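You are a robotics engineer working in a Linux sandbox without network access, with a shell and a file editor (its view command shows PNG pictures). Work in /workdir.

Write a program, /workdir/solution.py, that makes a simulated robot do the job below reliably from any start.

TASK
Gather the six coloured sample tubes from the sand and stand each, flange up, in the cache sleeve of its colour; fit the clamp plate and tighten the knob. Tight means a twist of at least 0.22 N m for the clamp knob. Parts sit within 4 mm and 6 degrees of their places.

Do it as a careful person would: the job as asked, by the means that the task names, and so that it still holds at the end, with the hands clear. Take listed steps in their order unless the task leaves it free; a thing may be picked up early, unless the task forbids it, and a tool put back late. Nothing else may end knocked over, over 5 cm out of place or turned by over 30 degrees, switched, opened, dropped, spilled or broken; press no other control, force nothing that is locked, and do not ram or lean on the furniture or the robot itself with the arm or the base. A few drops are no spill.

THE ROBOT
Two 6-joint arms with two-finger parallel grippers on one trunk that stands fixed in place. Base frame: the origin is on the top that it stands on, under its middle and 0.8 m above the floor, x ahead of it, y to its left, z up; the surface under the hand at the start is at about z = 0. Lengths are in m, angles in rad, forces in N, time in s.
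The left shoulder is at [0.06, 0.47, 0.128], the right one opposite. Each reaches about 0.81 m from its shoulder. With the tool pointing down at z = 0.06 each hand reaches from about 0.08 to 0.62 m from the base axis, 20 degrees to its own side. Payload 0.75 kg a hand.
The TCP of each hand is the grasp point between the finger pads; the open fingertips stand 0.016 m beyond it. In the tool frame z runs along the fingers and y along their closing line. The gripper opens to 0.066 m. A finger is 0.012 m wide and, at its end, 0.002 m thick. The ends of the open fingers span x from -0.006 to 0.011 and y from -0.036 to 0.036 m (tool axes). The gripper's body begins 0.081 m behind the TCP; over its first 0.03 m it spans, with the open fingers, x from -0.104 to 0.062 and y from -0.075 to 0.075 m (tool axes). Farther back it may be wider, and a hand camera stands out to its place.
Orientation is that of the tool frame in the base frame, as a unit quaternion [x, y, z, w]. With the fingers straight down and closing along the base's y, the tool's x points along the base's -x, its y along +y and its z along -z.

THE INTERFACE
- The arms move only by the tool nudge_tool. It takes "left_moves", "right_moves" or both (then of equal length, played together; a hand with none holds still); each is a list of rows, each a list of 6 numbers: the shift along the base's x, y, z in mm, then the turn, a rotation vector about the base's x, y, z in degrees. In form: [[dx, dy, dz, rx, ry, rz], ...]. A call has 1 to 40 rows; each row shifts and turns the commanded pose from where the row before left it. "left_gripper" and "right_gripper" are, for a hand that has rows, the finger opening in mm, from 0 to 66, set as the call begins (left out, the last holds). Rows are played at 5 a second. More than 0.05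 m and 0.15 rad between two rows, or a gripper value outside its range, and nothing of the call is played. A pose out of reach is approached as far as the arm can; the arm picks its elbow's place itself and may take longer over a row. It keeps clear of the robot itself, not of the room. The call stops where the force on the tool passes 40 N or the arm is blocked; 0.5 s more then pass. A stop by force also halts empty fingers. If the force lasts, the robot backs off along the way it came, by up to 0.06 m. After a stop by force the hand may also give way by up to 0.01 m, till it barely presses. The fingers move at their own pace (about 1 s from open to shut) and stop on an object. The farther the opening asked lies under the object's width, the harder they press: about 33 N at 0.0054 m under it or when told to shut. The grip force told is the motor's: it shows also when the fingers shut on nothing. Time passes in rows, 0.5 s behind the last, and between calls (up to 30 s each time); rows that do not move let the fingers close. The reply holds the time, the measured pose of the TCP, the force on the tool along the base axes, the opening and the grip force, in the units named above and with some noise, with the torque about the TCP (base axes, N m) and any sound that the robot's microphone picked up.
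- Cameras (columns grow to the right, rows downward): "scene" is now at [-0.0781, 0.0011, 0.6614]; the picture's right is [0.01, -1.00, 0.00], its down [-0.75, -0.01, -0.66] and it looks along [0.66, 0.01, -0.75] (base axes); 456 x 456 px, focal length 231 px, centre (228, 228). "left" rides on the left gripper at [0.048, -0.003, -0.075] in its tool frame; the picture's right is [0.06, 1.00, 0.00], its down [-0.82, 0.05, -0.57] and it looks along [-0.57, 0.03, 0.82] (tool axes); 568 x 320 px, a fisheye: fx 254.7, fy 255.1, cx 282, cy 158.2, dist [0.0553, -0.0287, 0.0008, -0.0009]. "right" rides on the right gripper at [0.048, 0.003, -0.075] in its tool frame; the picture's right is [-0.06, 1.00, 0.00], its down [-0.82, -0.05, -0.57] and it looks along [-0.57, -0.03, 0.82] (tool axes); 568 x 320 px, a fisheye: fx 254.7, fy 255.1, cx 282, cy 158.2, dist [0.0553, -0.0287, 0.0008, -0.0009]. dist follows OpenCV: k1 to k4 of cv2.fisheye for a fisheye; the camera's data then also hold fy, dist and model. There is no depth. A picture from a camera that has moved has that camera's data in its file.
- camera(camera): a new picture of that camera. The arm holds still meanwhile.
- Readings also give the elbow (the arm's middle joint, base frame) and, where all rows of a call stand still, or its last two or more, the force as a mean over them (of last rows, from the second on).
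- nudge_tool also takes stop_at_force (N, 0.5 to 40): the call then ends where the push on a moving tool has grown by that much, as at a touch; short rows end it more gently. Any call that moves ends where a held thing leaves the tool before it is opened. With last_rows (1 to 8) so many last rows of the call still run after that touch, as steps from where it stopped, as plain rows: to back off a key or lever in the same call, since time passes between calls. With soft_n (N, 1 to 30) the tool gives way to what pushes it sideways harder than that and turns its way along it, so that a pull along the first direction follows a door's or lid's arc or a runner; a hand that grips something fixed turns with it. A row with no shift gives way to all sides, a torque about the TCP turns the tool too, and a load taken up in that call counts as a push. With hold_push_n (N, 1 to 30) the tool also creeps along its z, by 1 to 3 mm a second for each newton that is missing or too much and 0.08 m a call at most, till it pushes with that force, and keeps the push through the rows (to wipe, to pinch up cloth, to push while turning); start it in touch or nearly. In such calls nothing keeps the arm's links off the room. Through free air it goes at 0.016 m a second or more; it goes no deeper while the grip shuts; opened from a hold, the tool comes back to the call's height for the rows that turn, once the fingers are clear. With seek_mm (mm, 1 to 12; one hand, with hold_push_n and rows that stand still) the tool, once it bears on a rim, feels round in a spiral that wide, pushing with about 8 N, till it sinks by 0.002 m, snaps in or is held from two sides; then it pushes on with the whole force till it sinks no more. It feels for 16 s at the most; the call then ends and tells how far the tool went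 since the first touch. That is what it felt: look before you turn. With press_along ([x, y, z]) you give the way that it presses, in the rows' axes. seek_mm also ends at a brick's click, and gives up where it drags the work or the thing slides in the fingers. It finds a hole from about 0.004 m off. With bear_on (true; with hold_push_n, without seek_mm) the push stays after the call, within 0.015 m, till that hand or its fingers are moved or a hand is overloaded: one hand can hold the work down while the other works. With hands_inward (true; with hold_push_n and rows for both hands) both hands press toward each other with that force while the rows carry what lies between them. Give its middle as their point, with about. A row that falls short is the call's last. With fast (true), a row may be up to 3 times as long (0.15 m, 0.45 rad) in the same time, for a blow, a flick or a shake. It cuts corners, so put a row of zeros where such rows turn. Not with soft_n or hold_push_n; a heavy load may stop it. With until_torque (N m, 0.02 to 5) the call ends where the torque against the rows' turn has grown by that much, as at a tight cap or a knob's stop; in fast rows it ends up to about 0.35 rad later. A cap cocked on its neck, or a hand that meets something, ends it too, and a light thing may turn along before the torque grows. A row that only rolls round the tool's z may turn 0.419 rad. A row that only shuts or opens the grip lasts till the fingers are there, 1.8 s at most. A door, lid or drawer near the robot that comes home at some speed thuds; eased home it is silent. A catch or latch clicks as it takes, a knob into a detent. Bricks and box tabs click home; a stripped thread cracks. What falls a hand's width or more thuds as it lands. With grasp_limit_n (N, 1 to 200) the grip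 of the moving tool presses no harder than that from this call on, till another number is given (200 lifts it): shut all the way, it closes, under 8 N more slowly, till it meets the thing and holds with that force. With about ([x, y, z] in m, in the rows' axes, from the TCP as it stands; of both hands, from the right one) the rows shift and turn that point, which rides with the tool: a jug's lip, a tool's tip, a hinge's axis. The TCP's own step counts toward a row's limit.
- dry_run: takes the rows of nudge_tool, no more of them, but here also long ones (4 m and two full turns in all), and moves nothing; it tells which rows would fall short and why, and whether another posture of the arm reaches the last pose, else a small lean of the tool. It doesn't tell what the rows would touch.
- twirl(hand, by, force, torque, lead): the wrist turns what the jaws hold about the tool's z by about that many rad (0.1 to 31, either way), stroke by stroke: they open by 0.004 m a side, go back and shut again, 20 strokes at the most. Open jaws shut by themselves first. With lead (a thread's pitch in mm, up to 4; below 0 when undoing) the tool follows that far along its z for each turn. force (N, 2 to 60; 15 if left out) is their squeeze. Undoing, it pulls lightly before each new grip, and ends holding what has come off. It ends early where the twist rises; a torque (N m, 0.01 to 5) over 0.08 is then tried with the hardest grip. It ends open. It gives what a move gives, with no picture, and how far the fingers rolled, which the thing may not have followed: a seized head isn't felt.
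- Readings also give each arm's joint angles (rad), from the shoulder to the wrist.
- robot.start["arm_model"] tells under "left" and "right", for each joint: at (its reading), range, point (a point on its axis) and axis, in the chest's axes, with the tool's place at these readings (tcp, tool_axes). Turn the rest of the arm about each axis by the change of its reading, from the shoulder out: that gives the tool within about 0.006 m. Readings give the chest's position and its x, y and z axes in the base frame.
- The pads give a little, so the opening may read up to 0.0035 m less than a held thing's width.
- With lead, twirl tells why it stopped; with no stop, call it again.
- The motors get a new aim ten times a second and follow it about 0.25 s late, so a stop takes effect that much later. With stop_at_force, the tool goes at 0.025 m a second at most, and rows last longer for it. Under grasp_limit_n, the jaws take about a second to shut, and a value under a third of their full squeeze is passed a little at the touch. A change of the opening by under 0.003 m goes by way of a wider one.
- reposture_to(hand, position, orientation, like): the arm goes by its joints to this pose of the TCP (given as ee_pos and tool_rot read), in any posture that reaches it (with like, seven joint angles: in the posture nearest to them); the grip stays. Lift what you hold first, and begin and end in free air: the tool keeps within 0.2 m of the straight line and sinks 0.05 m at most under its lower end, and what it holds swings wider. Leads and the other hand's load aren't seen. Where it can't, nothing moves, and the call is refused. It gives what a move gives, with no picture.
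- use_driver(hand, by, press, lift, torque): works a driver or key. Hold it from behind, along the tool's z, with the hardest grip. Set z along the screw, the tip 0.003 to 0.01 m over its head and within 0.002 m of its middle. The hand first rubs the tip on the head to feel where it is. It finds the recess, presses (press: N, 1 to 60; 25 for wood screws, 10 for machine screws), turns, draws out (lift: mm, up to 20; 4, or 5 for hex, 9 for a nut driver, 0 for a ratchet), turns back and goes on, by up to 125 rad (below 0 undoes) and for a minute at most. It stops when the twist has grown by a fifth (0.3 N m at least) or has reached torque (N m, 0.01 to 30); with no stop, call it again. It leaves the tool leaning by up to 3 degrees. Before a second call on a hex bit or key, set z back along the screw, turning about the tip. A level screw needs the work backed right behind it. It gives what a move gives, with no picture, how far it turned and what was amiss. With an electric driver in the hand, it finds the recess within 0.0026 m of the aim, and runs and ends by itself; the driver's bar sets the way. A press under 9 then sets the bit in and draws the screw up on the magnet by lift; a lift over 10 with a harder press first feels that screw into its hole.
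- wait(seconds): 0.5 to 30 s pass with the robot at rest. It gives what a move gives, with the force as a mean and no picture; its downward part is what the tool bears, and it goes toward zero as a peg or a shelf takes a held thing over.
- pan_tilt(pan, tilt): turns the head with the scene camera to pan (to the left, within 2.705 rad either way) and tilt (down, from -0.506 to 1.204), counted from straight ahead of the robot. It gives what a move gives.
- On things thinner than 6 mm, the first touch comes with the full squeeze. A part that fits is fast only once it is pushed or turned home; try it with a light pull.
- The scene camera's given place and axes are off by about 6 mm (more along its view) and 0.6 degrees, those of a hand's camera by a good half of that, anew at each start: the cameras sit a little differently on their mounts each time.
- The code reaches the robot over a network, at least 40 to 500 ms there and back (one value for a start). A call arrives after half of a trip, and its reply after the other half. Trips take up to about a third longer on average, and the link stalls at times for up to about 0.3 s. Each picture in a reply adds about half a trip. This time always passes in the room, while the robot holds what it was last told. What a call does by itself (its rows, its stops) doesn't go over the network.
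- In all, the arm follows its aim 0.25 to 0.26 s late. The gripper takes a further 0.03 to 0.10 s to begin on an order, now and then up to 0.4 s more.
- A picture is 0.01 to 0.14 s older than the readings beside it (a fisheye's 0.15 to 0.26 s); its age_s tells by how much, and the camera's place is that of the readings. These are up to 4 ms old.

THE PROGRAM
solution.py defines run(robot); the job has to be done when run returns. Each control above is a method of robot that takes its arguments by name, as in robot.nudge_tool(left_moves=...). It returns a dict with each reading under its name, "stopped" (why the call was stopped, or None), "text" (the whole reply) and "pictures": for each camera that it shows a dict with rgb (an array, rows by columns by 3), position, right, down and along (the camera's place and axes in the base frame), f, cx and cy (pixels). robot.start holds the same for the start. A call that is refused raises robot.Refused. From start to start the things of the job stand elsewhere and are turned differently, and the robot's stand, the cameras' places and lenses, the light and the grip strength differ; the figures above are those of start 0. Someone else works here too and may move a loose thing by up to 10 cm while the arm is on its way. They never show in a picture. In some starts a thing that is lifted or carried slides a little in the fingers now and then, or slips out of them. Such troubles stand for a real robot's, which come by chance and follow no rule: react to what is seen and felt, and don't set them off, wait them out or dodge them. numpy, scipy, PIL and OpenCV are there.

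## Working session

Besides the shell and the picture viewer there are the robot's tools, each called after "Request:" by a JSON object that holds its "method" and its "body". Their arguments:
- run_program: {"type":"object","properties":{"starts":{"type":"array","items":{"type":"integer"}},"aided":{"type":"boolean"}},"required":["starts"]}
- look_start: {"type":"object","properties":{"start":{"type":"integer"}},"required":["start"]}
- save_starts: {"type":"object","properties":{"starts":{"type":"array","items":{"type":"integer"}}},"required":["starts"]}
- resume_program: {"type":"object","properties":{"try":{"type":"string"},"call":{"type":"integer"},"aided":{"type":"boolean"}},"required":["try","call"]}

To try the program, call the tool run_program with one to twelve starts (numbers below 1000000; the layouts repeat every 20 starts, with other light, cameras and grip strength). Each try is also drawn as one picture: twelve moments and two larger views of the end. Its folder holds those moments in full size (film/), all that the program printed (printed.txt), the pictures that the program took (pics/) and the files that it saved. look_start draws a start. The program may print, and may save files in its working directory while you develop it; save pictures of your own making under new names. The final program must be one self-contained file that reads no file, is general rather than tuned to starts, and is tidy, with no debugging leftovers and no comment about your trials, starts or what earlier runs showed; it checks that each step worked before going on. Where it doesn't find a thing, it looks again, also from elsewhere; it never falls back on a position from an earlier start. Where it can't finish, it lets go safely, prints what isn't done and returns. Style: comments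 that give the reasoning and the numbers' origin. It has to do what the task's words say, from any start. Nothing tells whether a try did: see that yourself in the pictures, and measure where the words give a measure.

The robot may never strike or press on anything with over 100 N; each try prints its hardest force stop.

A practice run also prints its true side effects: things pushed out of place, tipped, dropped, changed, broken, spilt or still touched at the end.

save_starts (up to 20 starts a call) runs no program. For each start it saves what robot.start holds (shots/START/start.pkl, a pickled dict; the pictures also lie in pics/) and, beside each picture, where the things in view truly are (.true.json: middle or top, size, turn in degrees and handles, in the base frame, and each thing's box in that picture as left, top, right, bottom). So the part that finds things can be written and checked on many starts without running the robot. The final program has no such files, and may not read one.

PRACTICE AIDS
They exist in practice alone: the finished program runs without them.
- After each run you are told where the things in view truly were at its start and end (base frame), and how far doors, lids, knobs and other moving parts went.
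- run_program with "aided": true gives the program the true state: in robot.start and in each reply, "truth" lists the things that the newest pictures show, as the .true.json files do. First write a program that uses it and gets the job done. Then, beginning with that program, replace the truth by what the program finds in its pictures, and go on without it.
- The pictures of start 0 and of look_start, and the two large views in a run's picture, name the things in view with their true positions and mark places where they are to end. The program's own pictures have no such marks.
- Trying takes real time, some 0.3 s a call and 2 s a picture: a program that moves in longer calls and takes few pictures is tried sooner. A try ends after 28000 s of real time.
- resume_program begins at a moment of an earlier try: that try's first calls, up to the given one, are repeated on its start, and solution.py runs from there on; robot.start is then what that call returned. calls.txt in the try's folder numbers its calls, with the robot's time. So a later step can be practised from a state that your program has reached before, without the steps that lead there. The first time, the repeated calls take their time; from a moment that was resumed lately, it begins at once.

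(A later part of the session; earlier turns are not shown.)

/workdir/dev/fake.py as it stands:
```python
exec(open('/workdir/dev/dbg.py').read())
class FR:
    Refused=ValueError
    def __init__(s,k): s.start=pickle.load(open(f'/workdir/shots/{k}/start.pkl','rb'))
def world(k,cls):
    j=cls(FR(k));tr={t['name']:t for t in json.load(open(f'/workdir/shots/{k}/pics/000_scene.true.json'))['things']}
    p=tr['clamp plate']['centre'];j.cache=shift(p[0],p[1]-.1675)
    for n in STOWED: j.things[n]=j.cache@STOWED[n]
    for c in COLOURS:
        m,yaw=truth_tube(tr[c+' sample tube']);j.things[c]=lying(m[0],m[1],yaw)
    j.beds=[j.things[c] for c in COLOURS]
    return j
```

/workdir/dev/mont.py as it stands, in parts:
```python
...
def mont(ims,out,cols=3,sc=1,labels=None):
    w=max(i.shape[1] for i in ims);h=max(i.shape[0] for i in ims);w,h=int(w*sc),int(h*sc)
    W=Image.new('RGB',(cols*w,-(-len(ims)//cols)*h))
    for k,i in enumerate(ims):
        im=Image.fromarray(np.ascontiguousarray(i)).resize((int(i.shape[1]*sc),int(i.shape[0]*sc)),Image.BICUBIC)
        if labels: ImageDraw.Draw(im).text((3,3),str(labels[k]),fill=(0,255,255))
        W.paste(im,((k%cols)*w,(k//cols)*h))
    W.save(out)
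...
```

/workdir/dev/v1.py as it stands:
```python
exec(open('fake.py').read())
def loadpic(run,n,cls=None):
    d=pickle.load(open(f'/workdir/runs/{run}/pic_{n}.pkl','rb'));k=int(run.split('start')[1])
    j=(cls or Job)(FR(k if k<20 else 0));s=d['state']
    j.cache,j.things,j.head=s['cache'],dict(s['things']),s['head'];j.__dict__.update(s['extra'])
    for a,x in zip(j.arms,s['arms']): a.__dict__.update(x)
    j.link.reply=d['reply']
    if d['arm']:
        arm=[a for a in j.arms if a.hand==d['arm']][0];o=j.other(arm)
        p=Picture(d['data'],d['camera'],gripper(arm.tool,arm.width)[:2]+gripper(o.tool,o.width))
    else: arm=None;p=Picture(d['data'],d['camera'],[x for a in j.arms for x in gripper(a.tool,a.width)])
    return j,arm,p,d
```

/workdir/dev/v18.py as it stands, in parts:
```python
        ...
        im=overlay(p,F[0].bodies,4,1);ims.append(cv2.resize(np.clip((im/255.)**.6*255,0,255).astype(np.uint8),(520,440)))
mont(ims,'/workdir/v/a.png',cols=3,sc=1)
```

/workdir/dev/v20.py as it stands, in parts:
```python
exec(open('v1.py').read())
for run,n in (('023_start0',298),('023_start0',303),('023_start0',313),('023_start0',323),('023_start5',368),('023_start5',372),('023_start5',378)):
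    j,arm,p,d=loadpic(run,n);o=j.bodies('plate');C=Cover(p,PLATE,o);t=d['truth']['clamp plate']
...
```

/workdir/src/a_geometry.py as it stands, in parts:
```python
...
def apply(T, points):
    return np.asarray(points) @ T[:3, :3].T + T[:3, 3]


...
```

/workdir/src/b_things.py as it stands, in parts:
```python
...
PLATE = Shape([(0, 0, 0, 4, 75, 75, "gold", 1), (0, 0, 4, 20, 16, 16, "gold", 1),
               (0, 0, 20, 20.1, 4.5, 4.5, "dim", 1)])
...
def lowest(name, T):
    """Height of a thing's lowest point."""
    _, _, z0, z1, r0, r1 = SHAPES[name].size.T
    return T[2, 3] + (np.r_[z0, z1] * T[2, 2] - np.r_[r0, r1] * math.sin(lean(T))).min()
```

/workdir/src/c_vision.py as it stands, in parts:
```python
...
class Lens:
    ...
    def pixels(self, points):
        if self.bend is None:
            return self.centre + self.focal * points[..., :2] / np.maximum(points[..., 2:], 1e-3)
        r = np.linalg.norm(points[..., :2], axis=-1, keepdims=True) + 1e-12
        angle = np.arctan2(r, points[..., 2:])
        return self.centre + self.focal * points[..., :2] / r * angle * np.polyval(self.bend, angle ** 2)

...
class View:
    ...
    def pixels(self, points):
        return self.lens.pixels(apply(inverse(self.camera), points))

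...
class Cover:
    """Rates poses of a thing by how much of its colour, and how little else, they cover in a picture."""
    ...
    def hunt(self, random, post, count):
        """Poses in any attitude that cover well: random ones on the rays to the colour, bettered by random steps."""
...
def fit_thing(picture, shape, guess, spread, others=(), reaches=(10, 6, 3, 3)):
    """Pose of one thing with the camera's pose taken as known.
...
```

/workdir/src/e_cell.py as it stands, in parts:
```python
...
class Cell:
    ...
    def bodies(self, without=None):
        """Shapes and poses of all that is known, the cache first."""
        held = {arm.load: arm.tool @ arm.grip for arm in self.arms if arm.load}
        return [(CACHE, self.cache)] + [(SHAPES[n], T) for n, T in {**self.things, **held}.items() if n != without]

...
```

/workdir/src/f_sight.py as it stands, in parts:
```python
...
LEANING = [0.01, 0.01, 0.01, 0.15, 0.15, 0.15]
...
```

```bash
cd /workdir/dev; cat > v21.py <<'E'
exec(open('v1.py').read())
j,arm,p,d=loadpic('023_start0',303);o=j.bodies('plate');T=[T for T in Cover(p,PLATE,o).hunt(j.random,j.cache[:3,3],5) if T[2,2]>0][0]
T0=fit_thing(p,PLATE,T,LEANING,o).bodies[0][1];ims=[]
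for n in (298,313,323):
    j,arm,p,d=loadpic('023_start0',n);o=j.bodies('plate');C=Cover(p,PLATE,o)
    f=fit_thing(p,PLATE,T0,LEANING,o);T=f.bodies[0][1]
    print(n,C(T[None]),C(T[None],j.cache[:3,3]),f.share,lowest('plate',T),p.rgb[tuple(p.pixels(apply(T,(0.04,0,0.004)))[::-1].astype(int))])
    ims+=[(p.rgb*255).astype(np.uint8),cv2.resize(np.repeat((np.clip(C.gain+.4,0,1)*255).astype(np.uint8)[...,None],3,2),(568,320))]
mont(ims,'/workdir/v/a.png',cols=2,sc=.7)
E
python v21.py
```

```text
298 [0.0014] [-0.033] [np.float64(0.5316557466958614)] -0.0015954047202196737 [0.8588 0.8667 0.8196]
313 [-0.0686] [-0.1069] [np.float64(0.33843369378297505)] 0.00011721845018862129 [0.8667 0.8706 0.8275]
323 [0.0193] [0.0027] [np.float64(0.7099769051864037)] -0.003327181580036776 [0.8902 0.8941 0.6824]
```

View /workdir/v/a.png

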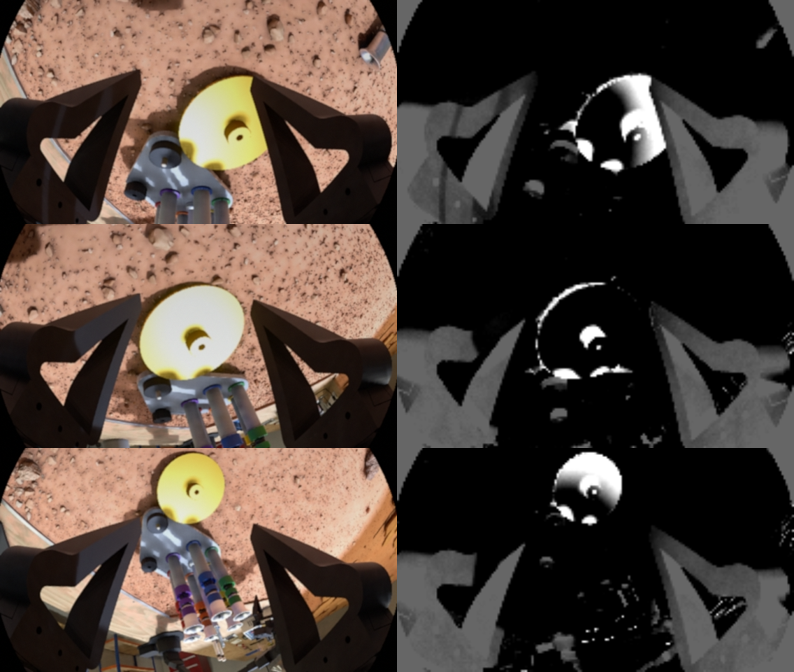

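```bash
cd /workdir && ls && wc -l src/* && cat build.sh && cat src/a_geometry.py src/b_things.py
```

```text
build.sh
dev
pics
runs
shots
solution.py
src
src_bak_022
start0
v
   205 src/a_geometry.py
   163 src/b_things.py
   384 src/c_vision.py
   147 src/d_arm.py
   149 src/e_cell.py
   239 src/f_sight.py
   166 src/g_hands.py
   181 src/h_plan.py
    68 src/i_tubes.py
   139 src/j_clamp.py
   117 src/k_job.py
  1958 total
#!/bin/bash
# usage: build.sh            -> final solution;  build.sh dev/x.py -> with debug hooks and that run()
cd /workdir
if [ -z "$1" ]; then cat src/[0-9a-z]_*.py > solution.py; else cat src/[0-9a-z]_*.py dev/debug.py "$@" > solution.py; fi
python -m pyflakes solution.py 2>/dev/null | head; python -c "import ast;ast.parse(open('solution.py').read())"; wc -l solution.py
import collections
import functools
import itertools
import math

import cv2
import numpy as np
from scipy.optimize import least_squares
from scipy.spatial import ConvexHull
from scipy.spatial.transform import Rotation

MM = 0.001
DEG = math.pi / 180
UP = np.array([0.0, 0.0, 1.0])
YAWS = np.arange(-180, 180, 10) * DEG


class Trouble(Exception):
    """A step did not work; the caller may look again and retry."""


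# ---------------------------------------------------------------- poses (4 x 4 matrices)

def unit(v):
    return np.asarray(v, float) / (np.linalg.norm(v) + 1e-12)


def turn(v):
    """Rotation matrix of a rotation vector."""
    x, y, z = v
    a = math.sqrt(x * x + y * y + z * z) + 1e-12
    k = np.array([[0, -z, y], [z, 0, -x], [-y, x, 0]]) / a
    return np.eye(3) + math.sin(a) * k + (1 - math.cos(a)) * k @ k


def rotvec(rot):
    return Rotation.from_matrix(rot).as_rotvec()


def pose(rot=np.eye(3), at=(0, 0, 0)):
    T = np.eye(4)
    T[:3, :3], T[:3, 3] = rot, at
    return T


def inverse(T):
    return pose(T[:3, :3].T, -T[:3, 3] @ T[:3, :3])


def apply(T, points):
    return np.asarray(points) @ T[:3, :3].T + T[:3, 3]


def shift(x=0.0, y=0.0, z=0.0):
    return pose(at=(x, y, z))


def spin(angle):
    return pose(turn((0, 0, angle)))


def small(d):
    """The pose made of a shift d[:3] and a rotation vector d[3:6]."""
    return pose(turn(d[3:6]), d[:3])


def frame(z, x, at=(0, 0, 0)):
    """The pose with this z axis and its x axis as near to x as can be."""
    z = unit(z)
    x = unit(x - z * np.dot(x, z))
    return pose(np.c_[x, np.cross(z, x), z], at)


def heading(azimuth, pitch=0.0):
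    """Unit vector along an azimuth, dipping under the horizon by pitch."""
    return np.array([math.cos(azimuth) * math.cos(pitch), math.sin(azimuth) * math.cos(pitch), -math.sin(pitch)])


def aimed(azimuth, pitch, at=(0, 0, 0)):
    """Tool pose along heading(azimuth, pitch), jaws closing level, hand camera underneath."""
    return frame(heading(azimuth, pitch), heading(azimuth, pitch + 90 * DEG), at)


def between(A, B, part):
    return pose(turn(part * rotvec(B[:3, :3] @ A[:3, :3].T)) @ A[:3, :3], A[:3, 3] + part * (B[:3, 3] - A[:3, 3]))


def lean(T):
    """Angle between a pose's z axis and the vertical."""
    return math.acos(np.clip(T[2, 2], -1, 1))


def ramp(x, zero, one):
    return np.clip((x - zero) / (one - zero), 0, 1)


# ---------------------------------------------------------------- the arms

# Links and ranges of robot.start["arm_model"], turned back to zero angles. The ranges are cut by
# 0.1 to 0.2 rad for the joints' zero errors, and the wrist keeps 0.3 rad from its straight,
# singular posture, through which nudge_tool does not follow.
SIDE = {"left": 1, "right": -1}
UPPER_ARM, FOREARM, HAND = np.array([0.0595, 0.0, 0.3]), 0.3, 0.1998
LOW = np.array([0.0, -1.7, 0.50, -2.8, 0.30, -2.75])
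HIGH = np.array([1.9, 1.12, 2.9, 2.8, 2.10, 2.75])


def shoulder(hand):
    return np.array([0.06, 0.47 * SIDE[hand], 0.128])


def forward(hand, q):
    """Tool pose, elbow and wrist centre at the joint angles q."""
    s = SIDE[hand]
    base = turn((0, 0, -s * q[0]))
    elbow = shoulder(hand) + base @ turn((0, q[1], 0)) @ UPPER_ARM
    rot = base @ turn((0, q[1] + q[2], 0))
    wrist = elbow + FOREARM * rot[:, 2]
    rot = rot @ turn((0, 0, -s * q[3])) @ turn((0, q[4], 0)) @ turn((0, 0, -s * q[5]))
    return pose(rot, wrist + HAND * rot[:, 2]), elbow, wrist


def tool_at(hand, q):
    return forward(hand, q)[0]


def solve(hand, T, slack=0.0):
    """Joint angles for a tool pose (elbow up, wrist bent down), or None if out of range."""
    s = SIDE[hand]
    w = T[:3, 3] - HAND * T[:3, 2] - shoulder(hand)
    upper, kink = np.linalg.norm(UPPER_ARM), math.atan2(UPPER_ARM[0], UPPER_ARM[2])
    c = (w @ w - upper ** 2 - FOREARM ** 2) / (2 * upper * FOREARM)
    if abs(c) > 1:
        return None
    bend, azimuth = math.acos(c), math.atan2(w[1], w[0])
    q2 = (math.atan2(math.hypot(w[0], w[1]), w[2]) - kink
          - math.atan2(FOREARM * math.sin(bend), upper + FOREARM * c))
    m = (turn((0, 0, azimuth)) @ turn((0, q2 + bend + kink, 0))).T @ T[:3, :3]
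    q = np.array([-s * azimuth, q2, bend + kink, -s * math.atan2(m[1, 2], m[0, 2]),
                  math.acos(np.clip(m[2, 2], -1, 1)), -s * math.atan2(m[2, 1], -m[2, 0])])
    return q if np.all((q >= LOW - slack) & (q <= HIGH + slack)) else None


def leeway(q):
    """How far the nearest joint is from the end of its working range."""
    return min((q - LOW).min(), (HIGH - q).min())


class Hull:
    """Convex piece of the gripper, from boxes (x0, x1, y0, y1, z) in mm that it is stretched over."""

    def __init__(self, *sections):
        self.corners = MM * np.array([(x, y, s[4]) for s in sections for x in s[:2] for y in s[2:4]], float)
        self.planes = np.unique(ConvexHull(self.corners).equations.round(6), axis=0)

    def distance(self, points):
        return (points @ self.planes[:, :3].T + self.planes[:, 3]).max(1)

    def cuts(self, origin, points):
        """Which of the lines from origin to the points pass through the piece."""
        start = self.planes[:, :3] @ origin + self.planes[:, 3]
        rate = (points - origin) @ self.planes[:, :3].T + 1e-12
        t = -start / rate
        return np.where(rate < 0, t, 0).max(1, initial=0) < np.where(rate > 0, t, 1).min(1, initial=1)


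# The gripper in tool axes: the task's figures, completed from side views by the other hand's camera.
FINGERS = {s: Hull((-6, 11, 0, 3 * s, 16), (-27, 33, 0, 28 * s, -47), (-21, 21, 0, 30 * s, -73)) for s in (1, -1)}
HOUSING = [Hull((-23, 23, -76, 76, -73), (-23, 23, -76, 76, -101)),
           Hull((20, 64, -10, 10, -73), (20, 64, -10, 10, -97)),
           Hull((-115, -35, -28, 28, -96), (-115, -35, -28, 28, -140)),
           Hull((-38, 38, -38, 38, -101), (-38, 38, -38, 38, -225))]


def gripper(T, opening):
    """The gripper's pieces with their poses."""
    return [(FINGERS[s], T @ shift(y=s * opening / 2)) for s in (1, -1)] + [(h, T) for h in HOUSING]


def beads(a, b, radius):
    """Balls (x, y, z, radius) that fill a rod from a to b."""
    n = 2 + int(np.linalg.norm(np.subtract(b, a)) / (0.9 * radius))
    return np.c_[np.linspace(a, b, n), np.full(n, radius)]


def moved(T, balls):
    return np.c_[apply(T, balls[:, :3]), balls[:, 3]]


def gap(balls, others):
    if not len(balls) or not len(others):
        return 1.0
    square = (balls[:, :3] ** 2).sum(1)[:, None] + (others[:, :3] ** 2).sum(1) - 2 * balls[:, :3] @ others[:, :3].T
    return (np.sqrt(np.maximum(square, 0)) - balls[:, 3:] - others[:, 3]).min()


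def arm_balls(hand, q, opening):
    """A whole arm as an obstacle for the other one."""
    T, elbow, wrist = forward(hand, q)
    y = opening / 2
    rods = [((0, s * y, 0.01), (0, s * (y + 0.014), -0.04), 0.018) for s in (1, -1)]
    rods += [((0, -y - 0.014, -0.055), (0, y + 0.014, -0.055), 0.033), ((0, -0.06, -0.087), (0, 0.06, -0.087), 0.03),
             ((0.05, 0, -0.085), (-0.09, 0, -0.12), 0.034), ((0, 0, -0.1), (0, 0, -0.2), 0.05)]
    return np.vstack([moved(T, np.vstack([beads(*r) for r in rods])),
                      beads(wrist, elbow, 0.045), beads(elbow, shoulder(hand), 0.05)])


# ---------------------------------------------------------------- the things, as stacks of cones

COLOURS = ["green", "blue", "purple", "red", "orange", "yellow"]  # the sleeves' order round the post
PAINTS = COLOURS + ["gold", "grey", "dark", "dim"]


class Shape:
    """Cut cones along z: (x, y, z0, z1, r0, r1) in mm, paint, and the weight of their edges in a fit."""

    def __init__(self, parts):
        self.size = MM * np.array([p[:6] for p in parts], float)
        self.paint = np.array([PAINTS.index(p[6]) for p in parts])
        self.weight = np.array([p[7] for p in parts], float)
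        self.middle = self.size[:, 3].max() / 2 * UP

    def points(self, part, along, angle):
        x, y, z0, z1, r0, r1 = self.size[part].T
        r = r0 + along * (r1 - r0)
        return np.c_[x + r * np.cos(angle), y + r * np.sin(angle), z0 + along * (z1 - z0)]

    def skin(self):
        """Points spread over the parts of the main paint, and their normals, as long as the area each stands for."""
        points, normals = [], []
        for x, y, z0, z1, r, _ in self.size[self.paint == self.paint.min()]:
            flat = z1 - z0 < r / 4
            n = 8 if flat else 1 + int((z1 - z0) / 0.012)
            for part, angle in itertools.product((np.arange(n) + 0.5) / n, np.arange(10) * 36 * DEG):
                out = heading(angle + 7 * part)
                if flat:
                    points += [(x, y, z) + r * math.sqrt(part) * out for z in (z0, z1)]
                    normals += [way * math.pi * r * r / (10 * n) for way in (-UP, UP)]
                else:
                    points.append((x, y, z0 + part * (z1 - z0)) + r * out)
                    normals.append(out * 2 * math.pi * r * (z1 - z0) / (10 * n))
        return np.array(points), np.array(normals)

    def cast(self, eye, rays):
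        """Distance to the first part that each ray meets (9 m for none), and that part."""
        x, y, z0, z1, r0, r1 = self.size.T
        slope = (r1 - r0) / (z1 - z0)
        ox, oy, r = eye[0] - x, eye[1] - y, r0 + slope * (eye[2] - z0)
        dx, dy, dz = rays[:, :1], rays[:, 1:2], rays[:, 2:] + 1e-12
        a, b = dx * dx + dy * dy - (slope * dz) ** 2 + 1e-12, dx * ox + dy * oy - r * slope * dz
        root = b * b - a * (ox * ox + oy * oy - r * r)
        t = (-b - np.sqrt(np.maximum(root, 0))) / a
        z = eye[2] + t * dz
        t = np.where((root > 0) & (t > 0) & (z >= z0) & (z <= z1), t, 9.0)
        for level, radius in ((z0, r0), (z1, r1)):
            u = (level - eye[2]) / dz
            t = np.where((u > 0) & (u < t) & ((ox + u * dx) ** 2 + (oy + u * dy) ** 2 <= radius ** 2), u, t)
        return t.min(1), t.argmin(1)

    def outline(self, eye, density):
        """Samples (part, along, angle, is a flank) on rims and flanks, density of them per radian of view."""
        rows = [np.zeros((0, 4))]
        for k in np.flatnonzero(self.weight):
            x, y, z0, z1, r0, r1 = self.size[k]
            view = eye - (x, y, (z0 + z1) / 2)
            per_m, aside = density / np.linalg.norm(view), math.hypot(view[0], view[1]) + 1e-9
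            for end, r in ((0, r0), (1, r1))[int(z1 - z0 < 0.3 * MM):]:
                n = int(np.clip(2 * math.pi * r * per_m, 10, 160))
                rows.append(np.c_[np.full(n, k), np.full(n, end), np.arange(n) * 2 * math.pi / n, np.zeros(n)])
            c = (r0 + (r1 - r0) * (eye[2] - z0) / (z1 - z0)) / aside
            n = int((z1 - z0) * per_m * aside / np.linalg.norm(view))
            for s in (1, -1) if abs(c) < 1 and n else ():
                angle = math.atan2(view[1], view[0]) + s * math.acos(c)
                rows.append(np.c_[np.full(n, k), (np.arange(n) + 0.5) / n, np.full(n, angle), np.ones(n)])
        part, along, angle, flank = np.vstack(rows).T
        return part.astype(int), along, angle, flank


# Sizes were measured by fitting these shapes to hand camera pictures, with the plate's 150 mm as the scale.
# The cache's origin is on the sand under the post, its x axis points to the green sleeve.
RING, FLOOR, MOUTH, SHOULDER, STUD_TOP = 60 * MM, 30 * MM, 147.8 * MM, 221 * MM, 267 * MM
SLEEVES = {c: RING * heading(i * 60 * DEG) for i, c in enumerate(COLOURS)}
CACHE = Shape([part for c, (x, y, _) in ((c, at / MM) for c, at in SLEEVES.items())
               for part in ((x, y, 128.4, 147.8, 17.2, 17.2, c, 1), (x, y, 34.9, 128.4, 14.4, 14.4, "grey", 0.5),
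                            (x, y, 30, 34.9, 18.8, 18.8, c, 0.5))]
              + [(0, 0, 30, 221, 6, 6, "grey", 0.5), (0, 0, 221, 267, 3.6, 3.6, "grey", 0.5)])
# A tube's origin is its tip, and z points to the flange.
TUBE_LENGTH = 195 * MM
TUBES = {c: Shape([(0, 0, 0, 4, 8, 11, "grey", 0.5), (0, 0, 4, 18, 11, 11, "grey", 0.7),
                   (0, 0, 18, 24, 9.5, 9.5, "dark", 0.7), (0, 0, 24, 116, 10, 10, c, 1),
                   (0, 0, 116, 130, 9.5, 9.5, "dark", 0.7), (0, 0, 130, 143, 13.5, 13.5, c, 1),
                   (0, 0, 143, 148, 9.5, 9.5, "dark", 0), (0, 0, 148, 151, 13, 13, "grey", 0),
                   (0, 0, 151, 168, 13.5, 13.5, c, 1), (0, 0, 168, 183, 13, 13, "grey", 0.5),
                   (0, 0, 183, 195, 13, 20.5, "grey", 0.3)]) for c in COLOURS}
# The origins of plate and knob are the middles of their undersides.
PLATE_HEIGHT, KNOB_HEIGHT = 20 * MM, 24 * MM
PLATE = Shape([(0, 0, 0, 4, 75, 75, "gold", 1), (0, 0, 4, 20, 16, 16, "gold", 1),
               (0, 0, 20, 20.1, 4.5, 4.5, "dim", 1)])
KNOB = Shape([(0, 0, 0, 8, 12, 12, "dark", 1), (0, 0, 8, 24, 20, 20, "dark", 1), (0, 0, 24, 24.1, 4, 4, "dim", 1)])
# The knob's outline measures it best, but is much the same whichever way it lies. Its faces and hole tell the way.
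KNOB_FACES = Shape([(0, 0, -0.1, 0, 4, 4, "dim", 3), (0, 0, 0, 8, 12, 12, "dark", 1), (0, 0, 7.9, 8, 20, 20, "dim", 1),
                    (0, 0, 8, 24, 20, 20, "dark", 1), (0, 0, 24, 24.1, 20, 20, "dim", 1),
                    (0, 0, 24.1, 24.2, 4, 4, "dark", 3)])
SHAPES = {**TUBES, "plate": PLATE, "knob": KNOB}
# Where each thing belongs, and where plate and knob are stowed on the cache's foot, the plate on a peg.
PLACES = {**{c: at + FLOOR * UP for c, at in SLEEVES.items()},
          "plate": (FLOOR + TUBE_LENGTH) * UP, "knob": (FLOOR + TUBE_LENGTH + PLATE_HEIGHT) * UP}
THREAD = 7 * MM  # the knob slips onto the stud down to this far over its place, and is screwed from there
PEG = np.array([0, 0.1675, 0.037])
STOWED = {"plate": shift(*PEG + 7 * MM * UP), "knob": shift(-0.082, 0.087, FLOOR)}


def lying(x, y, yaw):
    """A tube with its middle at x, y: it rests on its 11 mm tip and 20.5 mm flange, so it rises by 3 degrees."""
    return frame(heading(yaw, -3 * DEG), -UP, (x, y, 16 * MM)) @ shift(z=-TUBE_LENGTH / 2)


def resting(name, x, y):
    """The poses in which a thing may rest on the sand with its middle over x, y."""
    if name in COLOURS:
        return [lying(x, y, yaw) for yaw in YAWS[::3]]
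    if name == "plate":
        return [shift(x, y)]
    on_side = [frame(heading(yaw), -UP, (x, y, 20 * MM)) @ shift(*-KNOB.middle) for yaw in YAWS[::3]]
    return [shift(x, y), frame(-UP, heading(0), (x, y, KNOB_HEIGHT))] + on_side


def landmarks(name, T):
    """Points of a thing that a camera should see."""
    if name in COLOURS:
        return apply(T, np.outer(np.linspace(0, TUBE_LENGTH, 9), UP))
    radius, top = (0.07, 4 * MM) if name == "plate" else (0.02, KNOB_HEIGHT)
    return apply(T, [radius * heading(a) + top * UP for a in np.arange(8) * 45 * DEG])


def apart(name, A, B):
    """How far apart two poses of a thing are, its turn about its own axis left out."""
    ends = [(0, 0, 0), (TUBE_LENGTH if name in COLOURS else 0.04) * UP]
    return np.linalg.norm(apply(A, ends) - apply(B, ends), axis=1).max()


def disc_balls(x, y, z, radius, ball):
    rings = np.arange(radius - ball, -ball / 2, -1.6 * ball)
    return np.array([(x + r * math.cos(a), y + r * math.sin(a), z, ball) for r in rings
                     for a in np.linspace(0, 2 * math.pi, 1 + int(5 * abs(r) / ball), endpoint=False)])


# The same things as balls, for keeping clear of them. The cache's foot spans three circles.
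FOOT = [(0, 0, 0.085), (0, 0.1675, 0.030), (-0.082, 0.087, 0.022)]
FOOT_BALLS = np.vstack([disc_balls(*(a + k * np.subtract(b, a))[:2], 0.015, a[2] + k * (b[2] - a[2]), 0.015)
                        for a, b, k in ((FOOT[0], FOOT[1], 0), (FOOT[0], FOOT[1], 0.6), (FOOT[0], FOOT[1], 1),
                                        (FOOT[2], FOOT[0], 0), (FOOT[2], FOOT[0], 0.3), (FOOT[2], FOOT[1], 0.4))])
SLEEVE_BALLS = {c: np.vstack([beads(at + FLOOR * UP, at + (MOUTH - 0.015) * UP, 0.017),
                              disc_balls(at[0], at[1], MOUTH - 0.005, 0.018, 0.005)]) for c, at in SLEEVES.items()}
PEG_BALLS = np.vstack([disc_balls(*PEG, 0.022, 0.007), (*PEG + 0.013 * UP, 0.004)])
POST_BALLS = beads(FLOOR * UP, (STUD_TOP - 0.005) * UP, 0.0065)
CACHE_BALLS = np.vstack([FOOT_BALLS, PEG_BALLS, POST_BALLS, *SLEEVE_BALLS.values()])
TUBE_BALLS = np.vstack([beads(0.011 * UP, 0.125 * UP, 0.011), beads(0.135 * UP, 0.18 * UP, 0.014),
                        disc_balls(0, 0, 0.190, 0.021, 0.005)])
BALLS = {**{c: TUBE_BALLS for c in COLOURS},
         "plate": np.vstack([disc_balls(0, 0, 0.002, 0.076, 0.005), disc_balls(0, 0, 0.012, 0.016, 0.008)]),
         "knob": np.vstack([disc_balls(0, 0, z, 0.021, 0.007) for z in (0.007, 0.017)])}


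def lowest(name, T):
    """Height of a thing's lowest point."""
    _, _, z0, z1, r0, r1 = SHAPES[name].size.T
    return T[2, 3] + (np.r_[z0, z1] * T[2, 2] - np.r_[r0, r1] * math.sin(lean(T))).min()
```

```bash
cd /workdir && cat src/c_vision.py
```

```text
# ---------------------------------------------------------------- pictures

# Per paint: hue, the hue errors that count fully and not at all, the saturations that count not at all
# and fully, the least brightness. The sand shares the hue of orange, so that one needs the most saturation,
# and the sand's glow on the black fingers keeps the warm colours from being told in deep shadow.
HUES = {"red": (356, 9, 15, 0.35, 0.55, 0.1), "orange": (28, 10, 15, 0.5, 0.65, 0.1),
        "yellow": (52, 10, 16, 0.3, 0.5, 0.1), "green": (130, 30, 45, 0.2, 0.4, 0.04),
        "blue": (220, 14, 22, 0.35, 0.55, 0.07), "purple": (275, 24, 34, 0.25, 0.45, 0.07)}


def likeness(rgb):
    """For each of PAINTS, how much each colour looks like it (0 to 1)."""
    hsv = cv2.cvtColor(np.ascontiguousarray(rgb, np.float32).reshape(-1, 1, 3), cv2.COLOR_RGB2HSV)
    h, s, v = np.moveaxis(hsv.reshape(rgb.shape), -1, 0)

    def off(hue):
        return np.abs((h - hue + 180) % 360 - 180)

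    maps = [ramp(off(hue), none, full) * ramp(s, s0, s1) * ramp(v, least, 2.2 * least)
            for hue, full, none, s0, s1, least in (HUES[c] for c in COLOURS)]
    grey = np.where(off(30) < 45, ramp(s, 0.32, 0.14), ramp(s, 0.5, 0.3)) * ramp(v, 0.15, 0.3)
    # The plate is yellow metal: it mirrors the sand as a deep orange, and glare drives its green to the limit.
    gold = np.max([maps[-1], ramp(off(38), 16, 10) * ramp(s, 0.65, 0.8) * ramp(v, 0.1, 0.22), ramp(rgb[..., 1], 0.93, 0.98)], 0)
    dark, dim = ramp(v, 0.62, 0.35) * ramp(s * v, 0.22, 0.12), ramp(v, 0.7, 0.4)
    return np.stack(maps + [gold, grey, dark, dim]).astype(np.float32)


def sample(image, uv):
    flat = np.asarray(uv, np.float32).reshape(-1, uv.shape[-2], 2)
    values = cv2.remap(image, flat, None, cv2.INTER_LINEAR, borderMode=cv2.BORDER_REPLICATE)
    return values.reshape(uv.shape[:-1] + image.shape[2:])


class Lens:
    """Pinhole or fisheye projection between camera axes and pixels."""

    def __init__(self, data):
        self.focal = np.array([data["f"], data.get("fy", data["f"])])
        self.centre = np.array([data["cx"], data["cy"]])
        self.bend = np.r_[np.asarray(data["dist"])[::-1], 1.0] if "dist" in data else None
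        self.size = np.array(data["rgb"].shape[1::-1])

    def pixels(self, points):
        if self.bend is None:
            return self.centre + self.focal * points[..., :2] / np.maximum(points[..., 2:], 1e-3)
        r = np.linalg.norm(points[..., :2], axis=-1, keepdims=True) + 1e-12
        angle = np.arctan2(r, points[..., 2:])
        return self.centre + self.focal * points[..., :2] / r * angle * np.polyval(self.bend, angle ** 2)

    def rays(self, uv):
        xy = (uv - self.centre) / self.focal
        r = np.linalg.norm(xy, axis=-1, keepdims=True) + 1e-12
        angle = np.arctan(r)
        if self.bend is not None:
            for _ in range(6):
                angle = r / np.polyval(self.bend, angle ** 2)
        return np.concatenate([np.sin(angle) * xy / r, np.cos(angle)], -1)

    def shows(self, points, border=3):
        """Which points fall into the picture; a fisheye's corners are black from 60 degrees off its axis."""
        uv = self.pixels(points)
        ahead = points[..., 2] > 0.5 * np.linalg.norm(points, axis=-1)
        return ahead & np.all((uv > border) & (uv < self.size - 1 - border), -1)


def told_pose(data):
    return pose(np.c_[data["right"], data["down"], data["along"]], data["position"])


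def hidden(pieces, eye, points):
    """Which points the gripper pieces hide from the eye."""
    mask = np.zeros(len(points), bool)
    for hull, T in pieces:
        back = inverse(T)
        mask |= hull.cuts(apply(back, eye), apply(back, points))
    return mask


def first_hit(bodies, eye, rays):
    """Distance, paint and body (-1 for none) that each ray meets first among the (shape, pose) bodies."""
    far, paint, body = np.full(len(rays), 9.0), np.full(len(rays), -1), np.full(len(rays), -1)
    for i, (shape, T) in enumerate(bodies):
        t, part = shape.cast(apply(inverse(T), eye), rays @ T[:3, :3])
        nearer = t < far
        far[nearer], paint[nearer], body[nearer] = t[nearer], shape.paint[part[nearer]], i
    return far, paint, body


class View:
    """A camera's lens and pose, with the gripper pieces that may be in its way."""

    def __init__(self, lens, camera, pieces):
        self.lens, self.camera, self.pieces = lens, camera, pieces

    def look_from(self, camera):
        """Correct the camera's pose; the grippers keep their places in the picture."""
        change = camera @ inverse(self.camera)
        self.camera, self.pieces = camera, [(hull, change @ T) for hull, T in self.pieces]

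    def pixels(self, points):
        return self.lens.pixels(apply(inverse(self.camera), points))

    def rays(self, uv):
        return self.lens.rays(uv) @ self.camera[:3, :3].T

    def sees(self, points, bodies=(), depth=3 * MM):
        """Which points are in the picture and at most depth behind the surface of a body."""
        eye = self.camera[:3, 3]
        ok = self.lens.shows(apply(inverse(self.camera), points))
        ok[ok] = ~hidden(self.pieces, eye, points[ok])
        far = np.linalg.norm(points[ok] - eye, axis=1)
        ok[ok] = first_hit(bodies, eye, (points[ok] - eye) / far[:, None])[0] > far - depth
        return ok


class Picture(View):
    def __init__(self, data, camera, pieces):
        super().__init__(Lens(data), camera, pieces)
        self.rgb = data["rgb"].astype(np.float32) / 255
        self.like = likeness(self.rgb)


class Edges:
    """Points on one body's outline where the paint changes, each with the three likeliest edges near it."""

    def __init__(self, picture, bodies, index, reach):
        shape, T = bodies[index]
        eye = picture.camera[:3, 3]
        part, along, angle, flank = shape.outline(apply(inverse(T), eye), picture.lens.focal[0] / 2.5)
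        local = shape.points(part, along, angle)
        keep = picture.sees(apply(T, local), bodies)
        part, along, angle, flank, local = (a[keep] for a in (part, along, angle, flank, local))
        uv = picture.pixels(apply(T, local))
        tangent = picture.pixels(apply(T, shape.points(part, along + flank * 1e-3, angle + (1 - flank) * 1e-3))) - uv
        tangent /= np.linalg.norm(tangent, axis=1, keepdims=True) + 1e-12
        normal = np.c_[tangent[:, 1], -tangent[:, 0]]
        # An edge is of use only with one paint for 1.5 px on either side of it.
        a2, a, b, b2 = (first_hit(bodies, eye, picture.rays(uv + e * normal))[1] for e in (-1.5, -0.3, 0.3, 1.5))
        own = shape.paint[part]
        normal[b == own] *= -1
        keep = (a != b) & (a == a2) & (b == b2) & ((a == own) | (b == own))
        beyond = np.where(b == own, a, b)[keep]
        self.local, self.uv, self.normal = local[keep], uv[keep], normal[keep]
        self.weight, self.paint, self.free = shape.weight[part[keep]], own[keep], beyond < 0
        self.offset = self.score = np.zeros((0, 3))
        if keep.any():
            self.search(picture, tangent[keep], beyond, reach)

    def search(self, picture, tangent, beyond, reach):
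        """Score each peak of contrast along the normals by the paints 2 px before and behind it."""
        s = np.arange(-reach - 2, reach + 2.01, 0.5)
        line = self.uv[:, None] + s[:, None] * self.normal[:, None]
        profile = sum(sample(picture.rgb, line + e * tangent[:, None]) for e in (-1, 0, 1)) / 3
        like, rows = likeness(profile), np.arange(len(line))
        inner, outer = like[self.paint, rows], np.where(self.free[:, None], 1, like[beyond, rows])
        g = np.linalg.norm(profile[:, 2:] - profile[:, :-2], axis=2)
        g = (g[:, :-2] + 2 * g[:, 1:-1] + g[:, 2:]) / 4
        g0, g1, g2 = g[:, 1:-3], g[:, 2:-2], g[:, 3:-1]
        # A colour has to end at its edge; grey may go on as bright sand, and a dim face borders on dark ones.
        ends = np.array([1.0] * len(COLOURS) + [0.9, 0.8, 0.8, 0.0])[self.paint, None]
        score = (((g1 > g0) & (g1 >= g2)) * g1 / (g1 + 0.05) * (0.05 + inner[:, :-8])
                 * (1.05 - ends * inner[:, 8:]) * (0.3 + 0.7 * outer[:, 8:]))
        offset = s[4:-4] + np.clip(0.25 * (g0 - g2) / np.minimum(g0 - 2 * g1 + g2, -1e-6), -0.5, 0.5)
        best = np.argsort(-score, 1)[:, :3]
        self.offset, self.score = np.take_along_axis(offset, best, 1), np.take_along_axis(score, best, 1)

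    def match(self, at, blur):
        """The offset that each point is drawn to from at, and how firmly."""
        p = self.score * np.exp(-0.5 * ((self.offset - at[:, None]) / blur) ** 2)
        total = p.sum(1)
        return (p * self.offset).sum(1) / (total + 1e-12), self.weight * total / (total + 0.1)


class Fit:
    """Least squares fit of outlines to a picture's edges.

    place(x) gives the camera's pose and the (shape, pose) bodies for the unknowns x, which are drawn to zero
    with the standard deviations spread. The first count bodies are fitted, the rest only hide things.
    Each body has one more unknown, the width by which blur and glare swell its outline.
    """

    def __init__(self, picture, place, spread, count=1, reaches=(10, 6, 3, 3)):
        n = len(spread)
        prior = np.diag(np.r_[spread, [0.5] * count] ** -2.0)
        x = np.zeros(n + count)
        for reach in reaches:
            camera, bodies = place(x[:n])
            picture.look_from(camera)
            edges = [Edges(picture, bodies, i, reach) for i in range(count)]
            slopes = [np.zeros((len(e.uv), n + count)) for e in edges]
            for k in range(n):
                camera, bodies = place(x[:n] + 1e-5 * np.eye(n)[k])
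                for e, J, (_, T) in zip(edges, slopes, bodies):
                    uv = picture.lens.pixels(apply(inverse(camera) @ T, e.local))
                    J[:, k] = ((uv - e.uv) * e.normal).sum(1) / 1e-5
            for i, (e, J) in enumerate(zip(edges, slopes)):
                J[:, n + i] = e.free
            start = np.r_[x[:n], np.zeros(count)]
            for blur in np.geomspace(reach / 2, max(0.7, reach / 6), 8):
                info, pull = np.zeros_like(prior), np.zeros(n + count)
                for e, J in zip(edges, slopes):
                    target, weight = e.match(J @ (x - start), blur)
                    # Neighbouring points err alike, so five of them count as one.
                    weighted = J.T * weight / (5 * blur ** 2)
                    info += weighted @ J
                    pull += weighted @ (target + J @ start)
                x = np.linalg.solve(info + prior, pull)
        self.x = x[:n]
        self.camera, self.bodies = place(self.x)
        picture.look_from(self.camera)
        self.covariance = np.linalg.inv(info + prior)[:n, :n]
        # Per body: how many outline points found their edge, and which share of those in view that is.
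        self.found = [e.match(J @ (x - start), 0.8)[1].sum() for e, J in zip(edges, slopes)]
        self.share = [found / (e.weight.sum() + 5) for found, e in zip(self.found, edges)]


def swing_onto(picture, bodies, span=60):
    """Turn the camera by up to span pixels, so that the bodies' colours fall on the picture's."""
    v, u = np.mgrid[0:picture.lens.size[1]:2, 0:picture.lens.size[0]:2]
    uv = np.stack([u, v], -1).reshape(-1, 2).astype(float)
    paint = first_hit(bodies, picture.camera[:3, 3], picture.rays(uv))[1].reshape(u.shape)
    pad, total = span // 2, np.zeros((span + 1, span + 1))
    for i in range(len(COLOURS)):
        mask = (paint == i).astype(np.float32)
        image = np.pad(picture.like[i, ::2, ::2], pad)
        template = 1.5 * mask - 0.5 * cv2.dilate(mask, np.ones((5, 5)))
        total += cv2.matchTemplate(image, template, cv2.TM_CCORR) / (mask.sum() + 30)
    coloured = ((paint >= 0) & (paint < len(COLOURS))).ravel()
    if coloured.any():
        middle = uv[coloured].mean(0)
        seen = middle + 2 * (np.array(np.unravel_index(total.argmax(), total.shape))[::-1] - pad)
        picture.look_from(picture.camera @ pose(turn(np.cross(*picture.lens.rays(np.array([seen, middle]))))))


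class Cover:
    """Rates poses of a thing by how much of its colour, and how little else, they cover in a picture."""

    STEP = 3  # pixels from one sample of the picture to the next

    def __init__(self, picture, shape, others=()):
        self.picture, self.eye, self.middle = picture, picture.camera[:3, 3], shape.middle
        self.points, self.normals = shape.skin()
        v, u = np.mgrid[1:picture.lens.size[1]:self.STEP, 1:picture.lens.size[0]:self.STEP]
        self.rays = picture.rays(np.c_[u.ravel(), v.ravel()].astype(float))
        self.depth, paint = (a.reshape(u.shape) for a in first_hit(others, self.eye, self.rays)[:2])
        # Deep shadow tells nothing, and neither does the colour that a known thing accounts for.
        self.gain = picture.like[shape.paint.min(), v, u] - 0.4 * ramp(picture.rgb[v, u].max(-1), 0.08, 0.2)
        known = cv2.dilate(((paint >= 0) & (paint <= PAINTS.index("gold"))).astype(np.uint8), np.ones((3, 3))) > 0
        self.gain[known] = np.minimum(self.gain[known], 0)

    def __call__(self, poses, post=None):
        """The rating of each pose; with the post's place given, the thing has to be at rest."""
        turns = np.swapaxes(poses[..., :3, :3], -1, -2)
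        points = self.points @ turns + poses[..., None, :3, 3]
        far = np.linalg.norm(points - self.eye, axis=-1)
        area = np.maximum(((self.eye - points) * (self.normals @ turns)).sum(-1), 0) / far ** 3
        local = apply(inverse(self.picture.camera), points)
        shown = self.picture.lens.shows(local)
        u, v = np.moveaxis(shown[..., None] * (self.picture.lens.pixels(local) / self.STEP).astype(int), -1, 0)
        score = (area * np.where(shown & (far < self.depth[v, u]), self.gain[v, u], 0)).sum(-1)
        if post is None:
            return score
        # Only the sleeves and the post bear a thing up by more than 50 mm. A pose closer to the camera covers
        # the same colour with its rest out of sight, so all area costs a little.
        low, aside = points[..., 2].min(-1), np.linalg.norm(points[..., :2] - post[:2], axis=-1).min(-1)
        rests = (low > -5 * MM) & ((low < 0.05) | (aside < 0.07)) & (far.min(-1) > 0.08)
        return np.where(rests, score - 0.15 * area.sum(-1), -9)

    def hunt(self, random, post, count):
        """Poses in any attitude that cover well: random ones on the rays to the colour, bettered by random steps."""
        def steps(n, reach, angle):
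            T = np.tile(np.eye(4), (n, 1, 1))
            T[:, :3, :3] = Rotation.from_rotvec(random.normal(0, angle, (n, 3))).as_matrix()
            T[:, :3, 3] = random.normal(0, reach, (n, 3)) + self.middle - T[:, :3, :3] @ self.middle
            return T

        chance = ((self.gain.ravel() > 0.3) & (self.rays[:, 2] < -0.1)).astype(float)
        if not chance.any():
            return []
        rays = self.rays[random.choice(len(chance), 4000, p=chance / chance.sum())]
        heights = min(STUD_TOP, self.eye[2] - 0.05) * random.random((len(rays), 1)) ** 1.5
        poses = steps(len(rays), 0.01, 3)
        poses[:, :3, 3] += self.eye + rays * (heights - self.eye[2]) / rays[:, 2:] - self.middle
        poses = poses[np.argsort(-self(poses, post))[:16]]
        for scale in np.geomspace(1, 0.08, 24):
            trials = np.concatenate([poses[:, None], poses[:, None] @ steps(60, 0.02 * scale, 0.3 * scale)], 1)
            poses = trials[np.arange(len(poses)), self(trials, post).argmax(1)]
        best = []
        for T in poses[np.argsort(-self(poses, post))]:
            if all(abs(T[:3, 2] @ B[:3, 2]) < 0.98
                   or np.linalg.norm(apply(T, self.middle) - apply(B, self.middle)) > 0.025 for B in best):
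                best.append(T)
        flip = shift(*2 * self.middle) @ pose(turn((math.pi, 0, 0)))
        return [P for T in best[:count] for P in (T, T @ flip)]


class Plan:
    """The picture redrawn as seen from above, for things at height z within the arms' working area."""

    CELL = 3.5 * MM

    def __init__(self, picture, z, bodies=()):
        x, y = np.meshgrid(np.arange(0.1, 0.72, self.CELL), np.arange(-0.54, 0.54, self.CELL), indexing="ij")
        self.points = np.stack([x, y, np.full_like(x, z)], -1)
        self.picture, self.uv = picture, picture.pixels(self.points)
        coarse = self.points[::2, ::2]
        seen = picture.sees(coarse.reshape(-1, 3), bodies).reshape(coarse.shape[:2])
        self.seen = np.kron(seen, np.ones((2, 2)))[:x.shape[0], :x.shape[1]].astype(np.float32)

    @classmethod
    def stencil(cls, radius):
        n = int(radius / cls.CELL)
        return np.mgrid[-n:n + 1, -n:n + 1] * cls.CELL

    def paint(self, name):
        return sample(self.picture.like[PAINTS.index(name)], self.uv) * self.seen

    @staticmethod
    def contrast(image, inner, outer):
        """For each cell, the image's mean under the inner stencil less that under the outer one."""
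        return cv2.filter2D(image, -1, (inner / inner.sum() - outer / outer.sum()).astype(np.float32))

    def peaks(self, score, count):
        """The cells of the highest peaks that lie at least 40 mm apart."""
        tops = np.argwhere((score == cv2.dilate(score, np.ones((23, 23)))) & (score > 0.12))
        return sorted(map(tuple, tops), key=lambda cell: -score[cell])[:count]


def spot_cache(picture):
    """Rough pose of the cache, where the six collars' colours form their ring, or None."""
    plan = Plan(picture, MOUTH - 8 * MM)
    r = np.hypot(*Plan.stencil(0.035))
    blobs = {c: np.clip(Plan.contrast(plan.paint(c), r < 0.017, (r > 0.026) & (r < 0.035)), 0, 0.6) for c in COLOURS}
    yaws = np.arange(0, 360, 4) * DEG
    scores = np.array([sum(np.roll(blobs[c], -np.round(apply(spin(yaw), at)[:2] / Plan.CELL).astype(int), (0, 1))
                           for c, at in SLEEVES.items()) for yaw in yaws])
    k, i, j = np.unravel_index(scores.argmax(), scores.shape)
    # A collar scores 0.6 at most, so this takes three of them.
    return shift(*plan.points[i, j, :2]) @ spin(yaws[k]) if scores.max() > 1.4 else None


def spot_tube(plan, colour, count):
    """Rough poses of a lying tube by its coloured stretches, each with the flange at either end."""
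    x, y = Plan.stencil(0.105)
    shape, image, yaws, scores = TUBES[colour], plan.paint(colour), np.arange(0, 360, 6) * DEG, []
    painted = shape.size[shape.paint == PAINTS.index(colour)]
    for yaw in yaws:
        along = x * math.cos(yaw) + y * math.sin(yaw) + TUBE_LENGTH / 2
        aside = np.abs(y * math.cos(yaw) - x * math.sin(yaw))
        mask = sum((along > z0) & (along < z1) & (aside < r) for _, _, z0, z1, r, _ in painted)
        scores.append(Plan.contrast(image, mask, (along > 0) & (along < TUBE_LENGTH) & (aside < 0.024) & (mask == 0)))
    scores = np.array(scores)
    poses = []
    for cell in plan.peaks(scores.max(0), count):
        near = np.linalg.norm(plan.points - plan.points[cell], axis=2) < 0.05
        best = scores[:, cell[0], cell[1]].argmax()
        for k in (best, (best + len(yaws) // 2) % len(yaws)):
            poses.append(lying(*plan.points[near][scores[k][near].argmax(), :2], yaws[k]))
    return poses


def spot_disc(plan, paint, radius, count):
    """Rough middles of round patches of one paint in the plan's plane."""
    r = np.hypot(*Plan.stencil(radius + 0.015))
    score = Plan.contrast(plan.paint(paint), r < radius, (r > radius + 0.005) & (r < radius + 0.015))
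    return [plan.points[cell] for cell in plan.peaks(score, count)]


def fit_thing(picture, shape, guess, spread, others=(), reaches=(10, 6, 3, 3)):
    """Pose of one thing with the camera's pose taken as known.

    spread: shifts in m along the base's axes, then turns about them round the thing's middle.
    """
    middle = shift(*apply(guess, shape.middle))
    camera = picture.camera
    return Fit(picture, lambda x: (camera, [(shape, middle @ small(x) @ inverse(middle) @ guess), *others]),
               spread, 1, reaches)


def fit_camera(picture, camera, bodies, spread, reaches=(10, 6, 3, 3)):
    """Pose of the camera from the first body, whose pose is taken as known."""
    return Fit(picture, lambda x: (camera @ small(x), bodies), np.repeat(spread, 3), 1, reaches)
```

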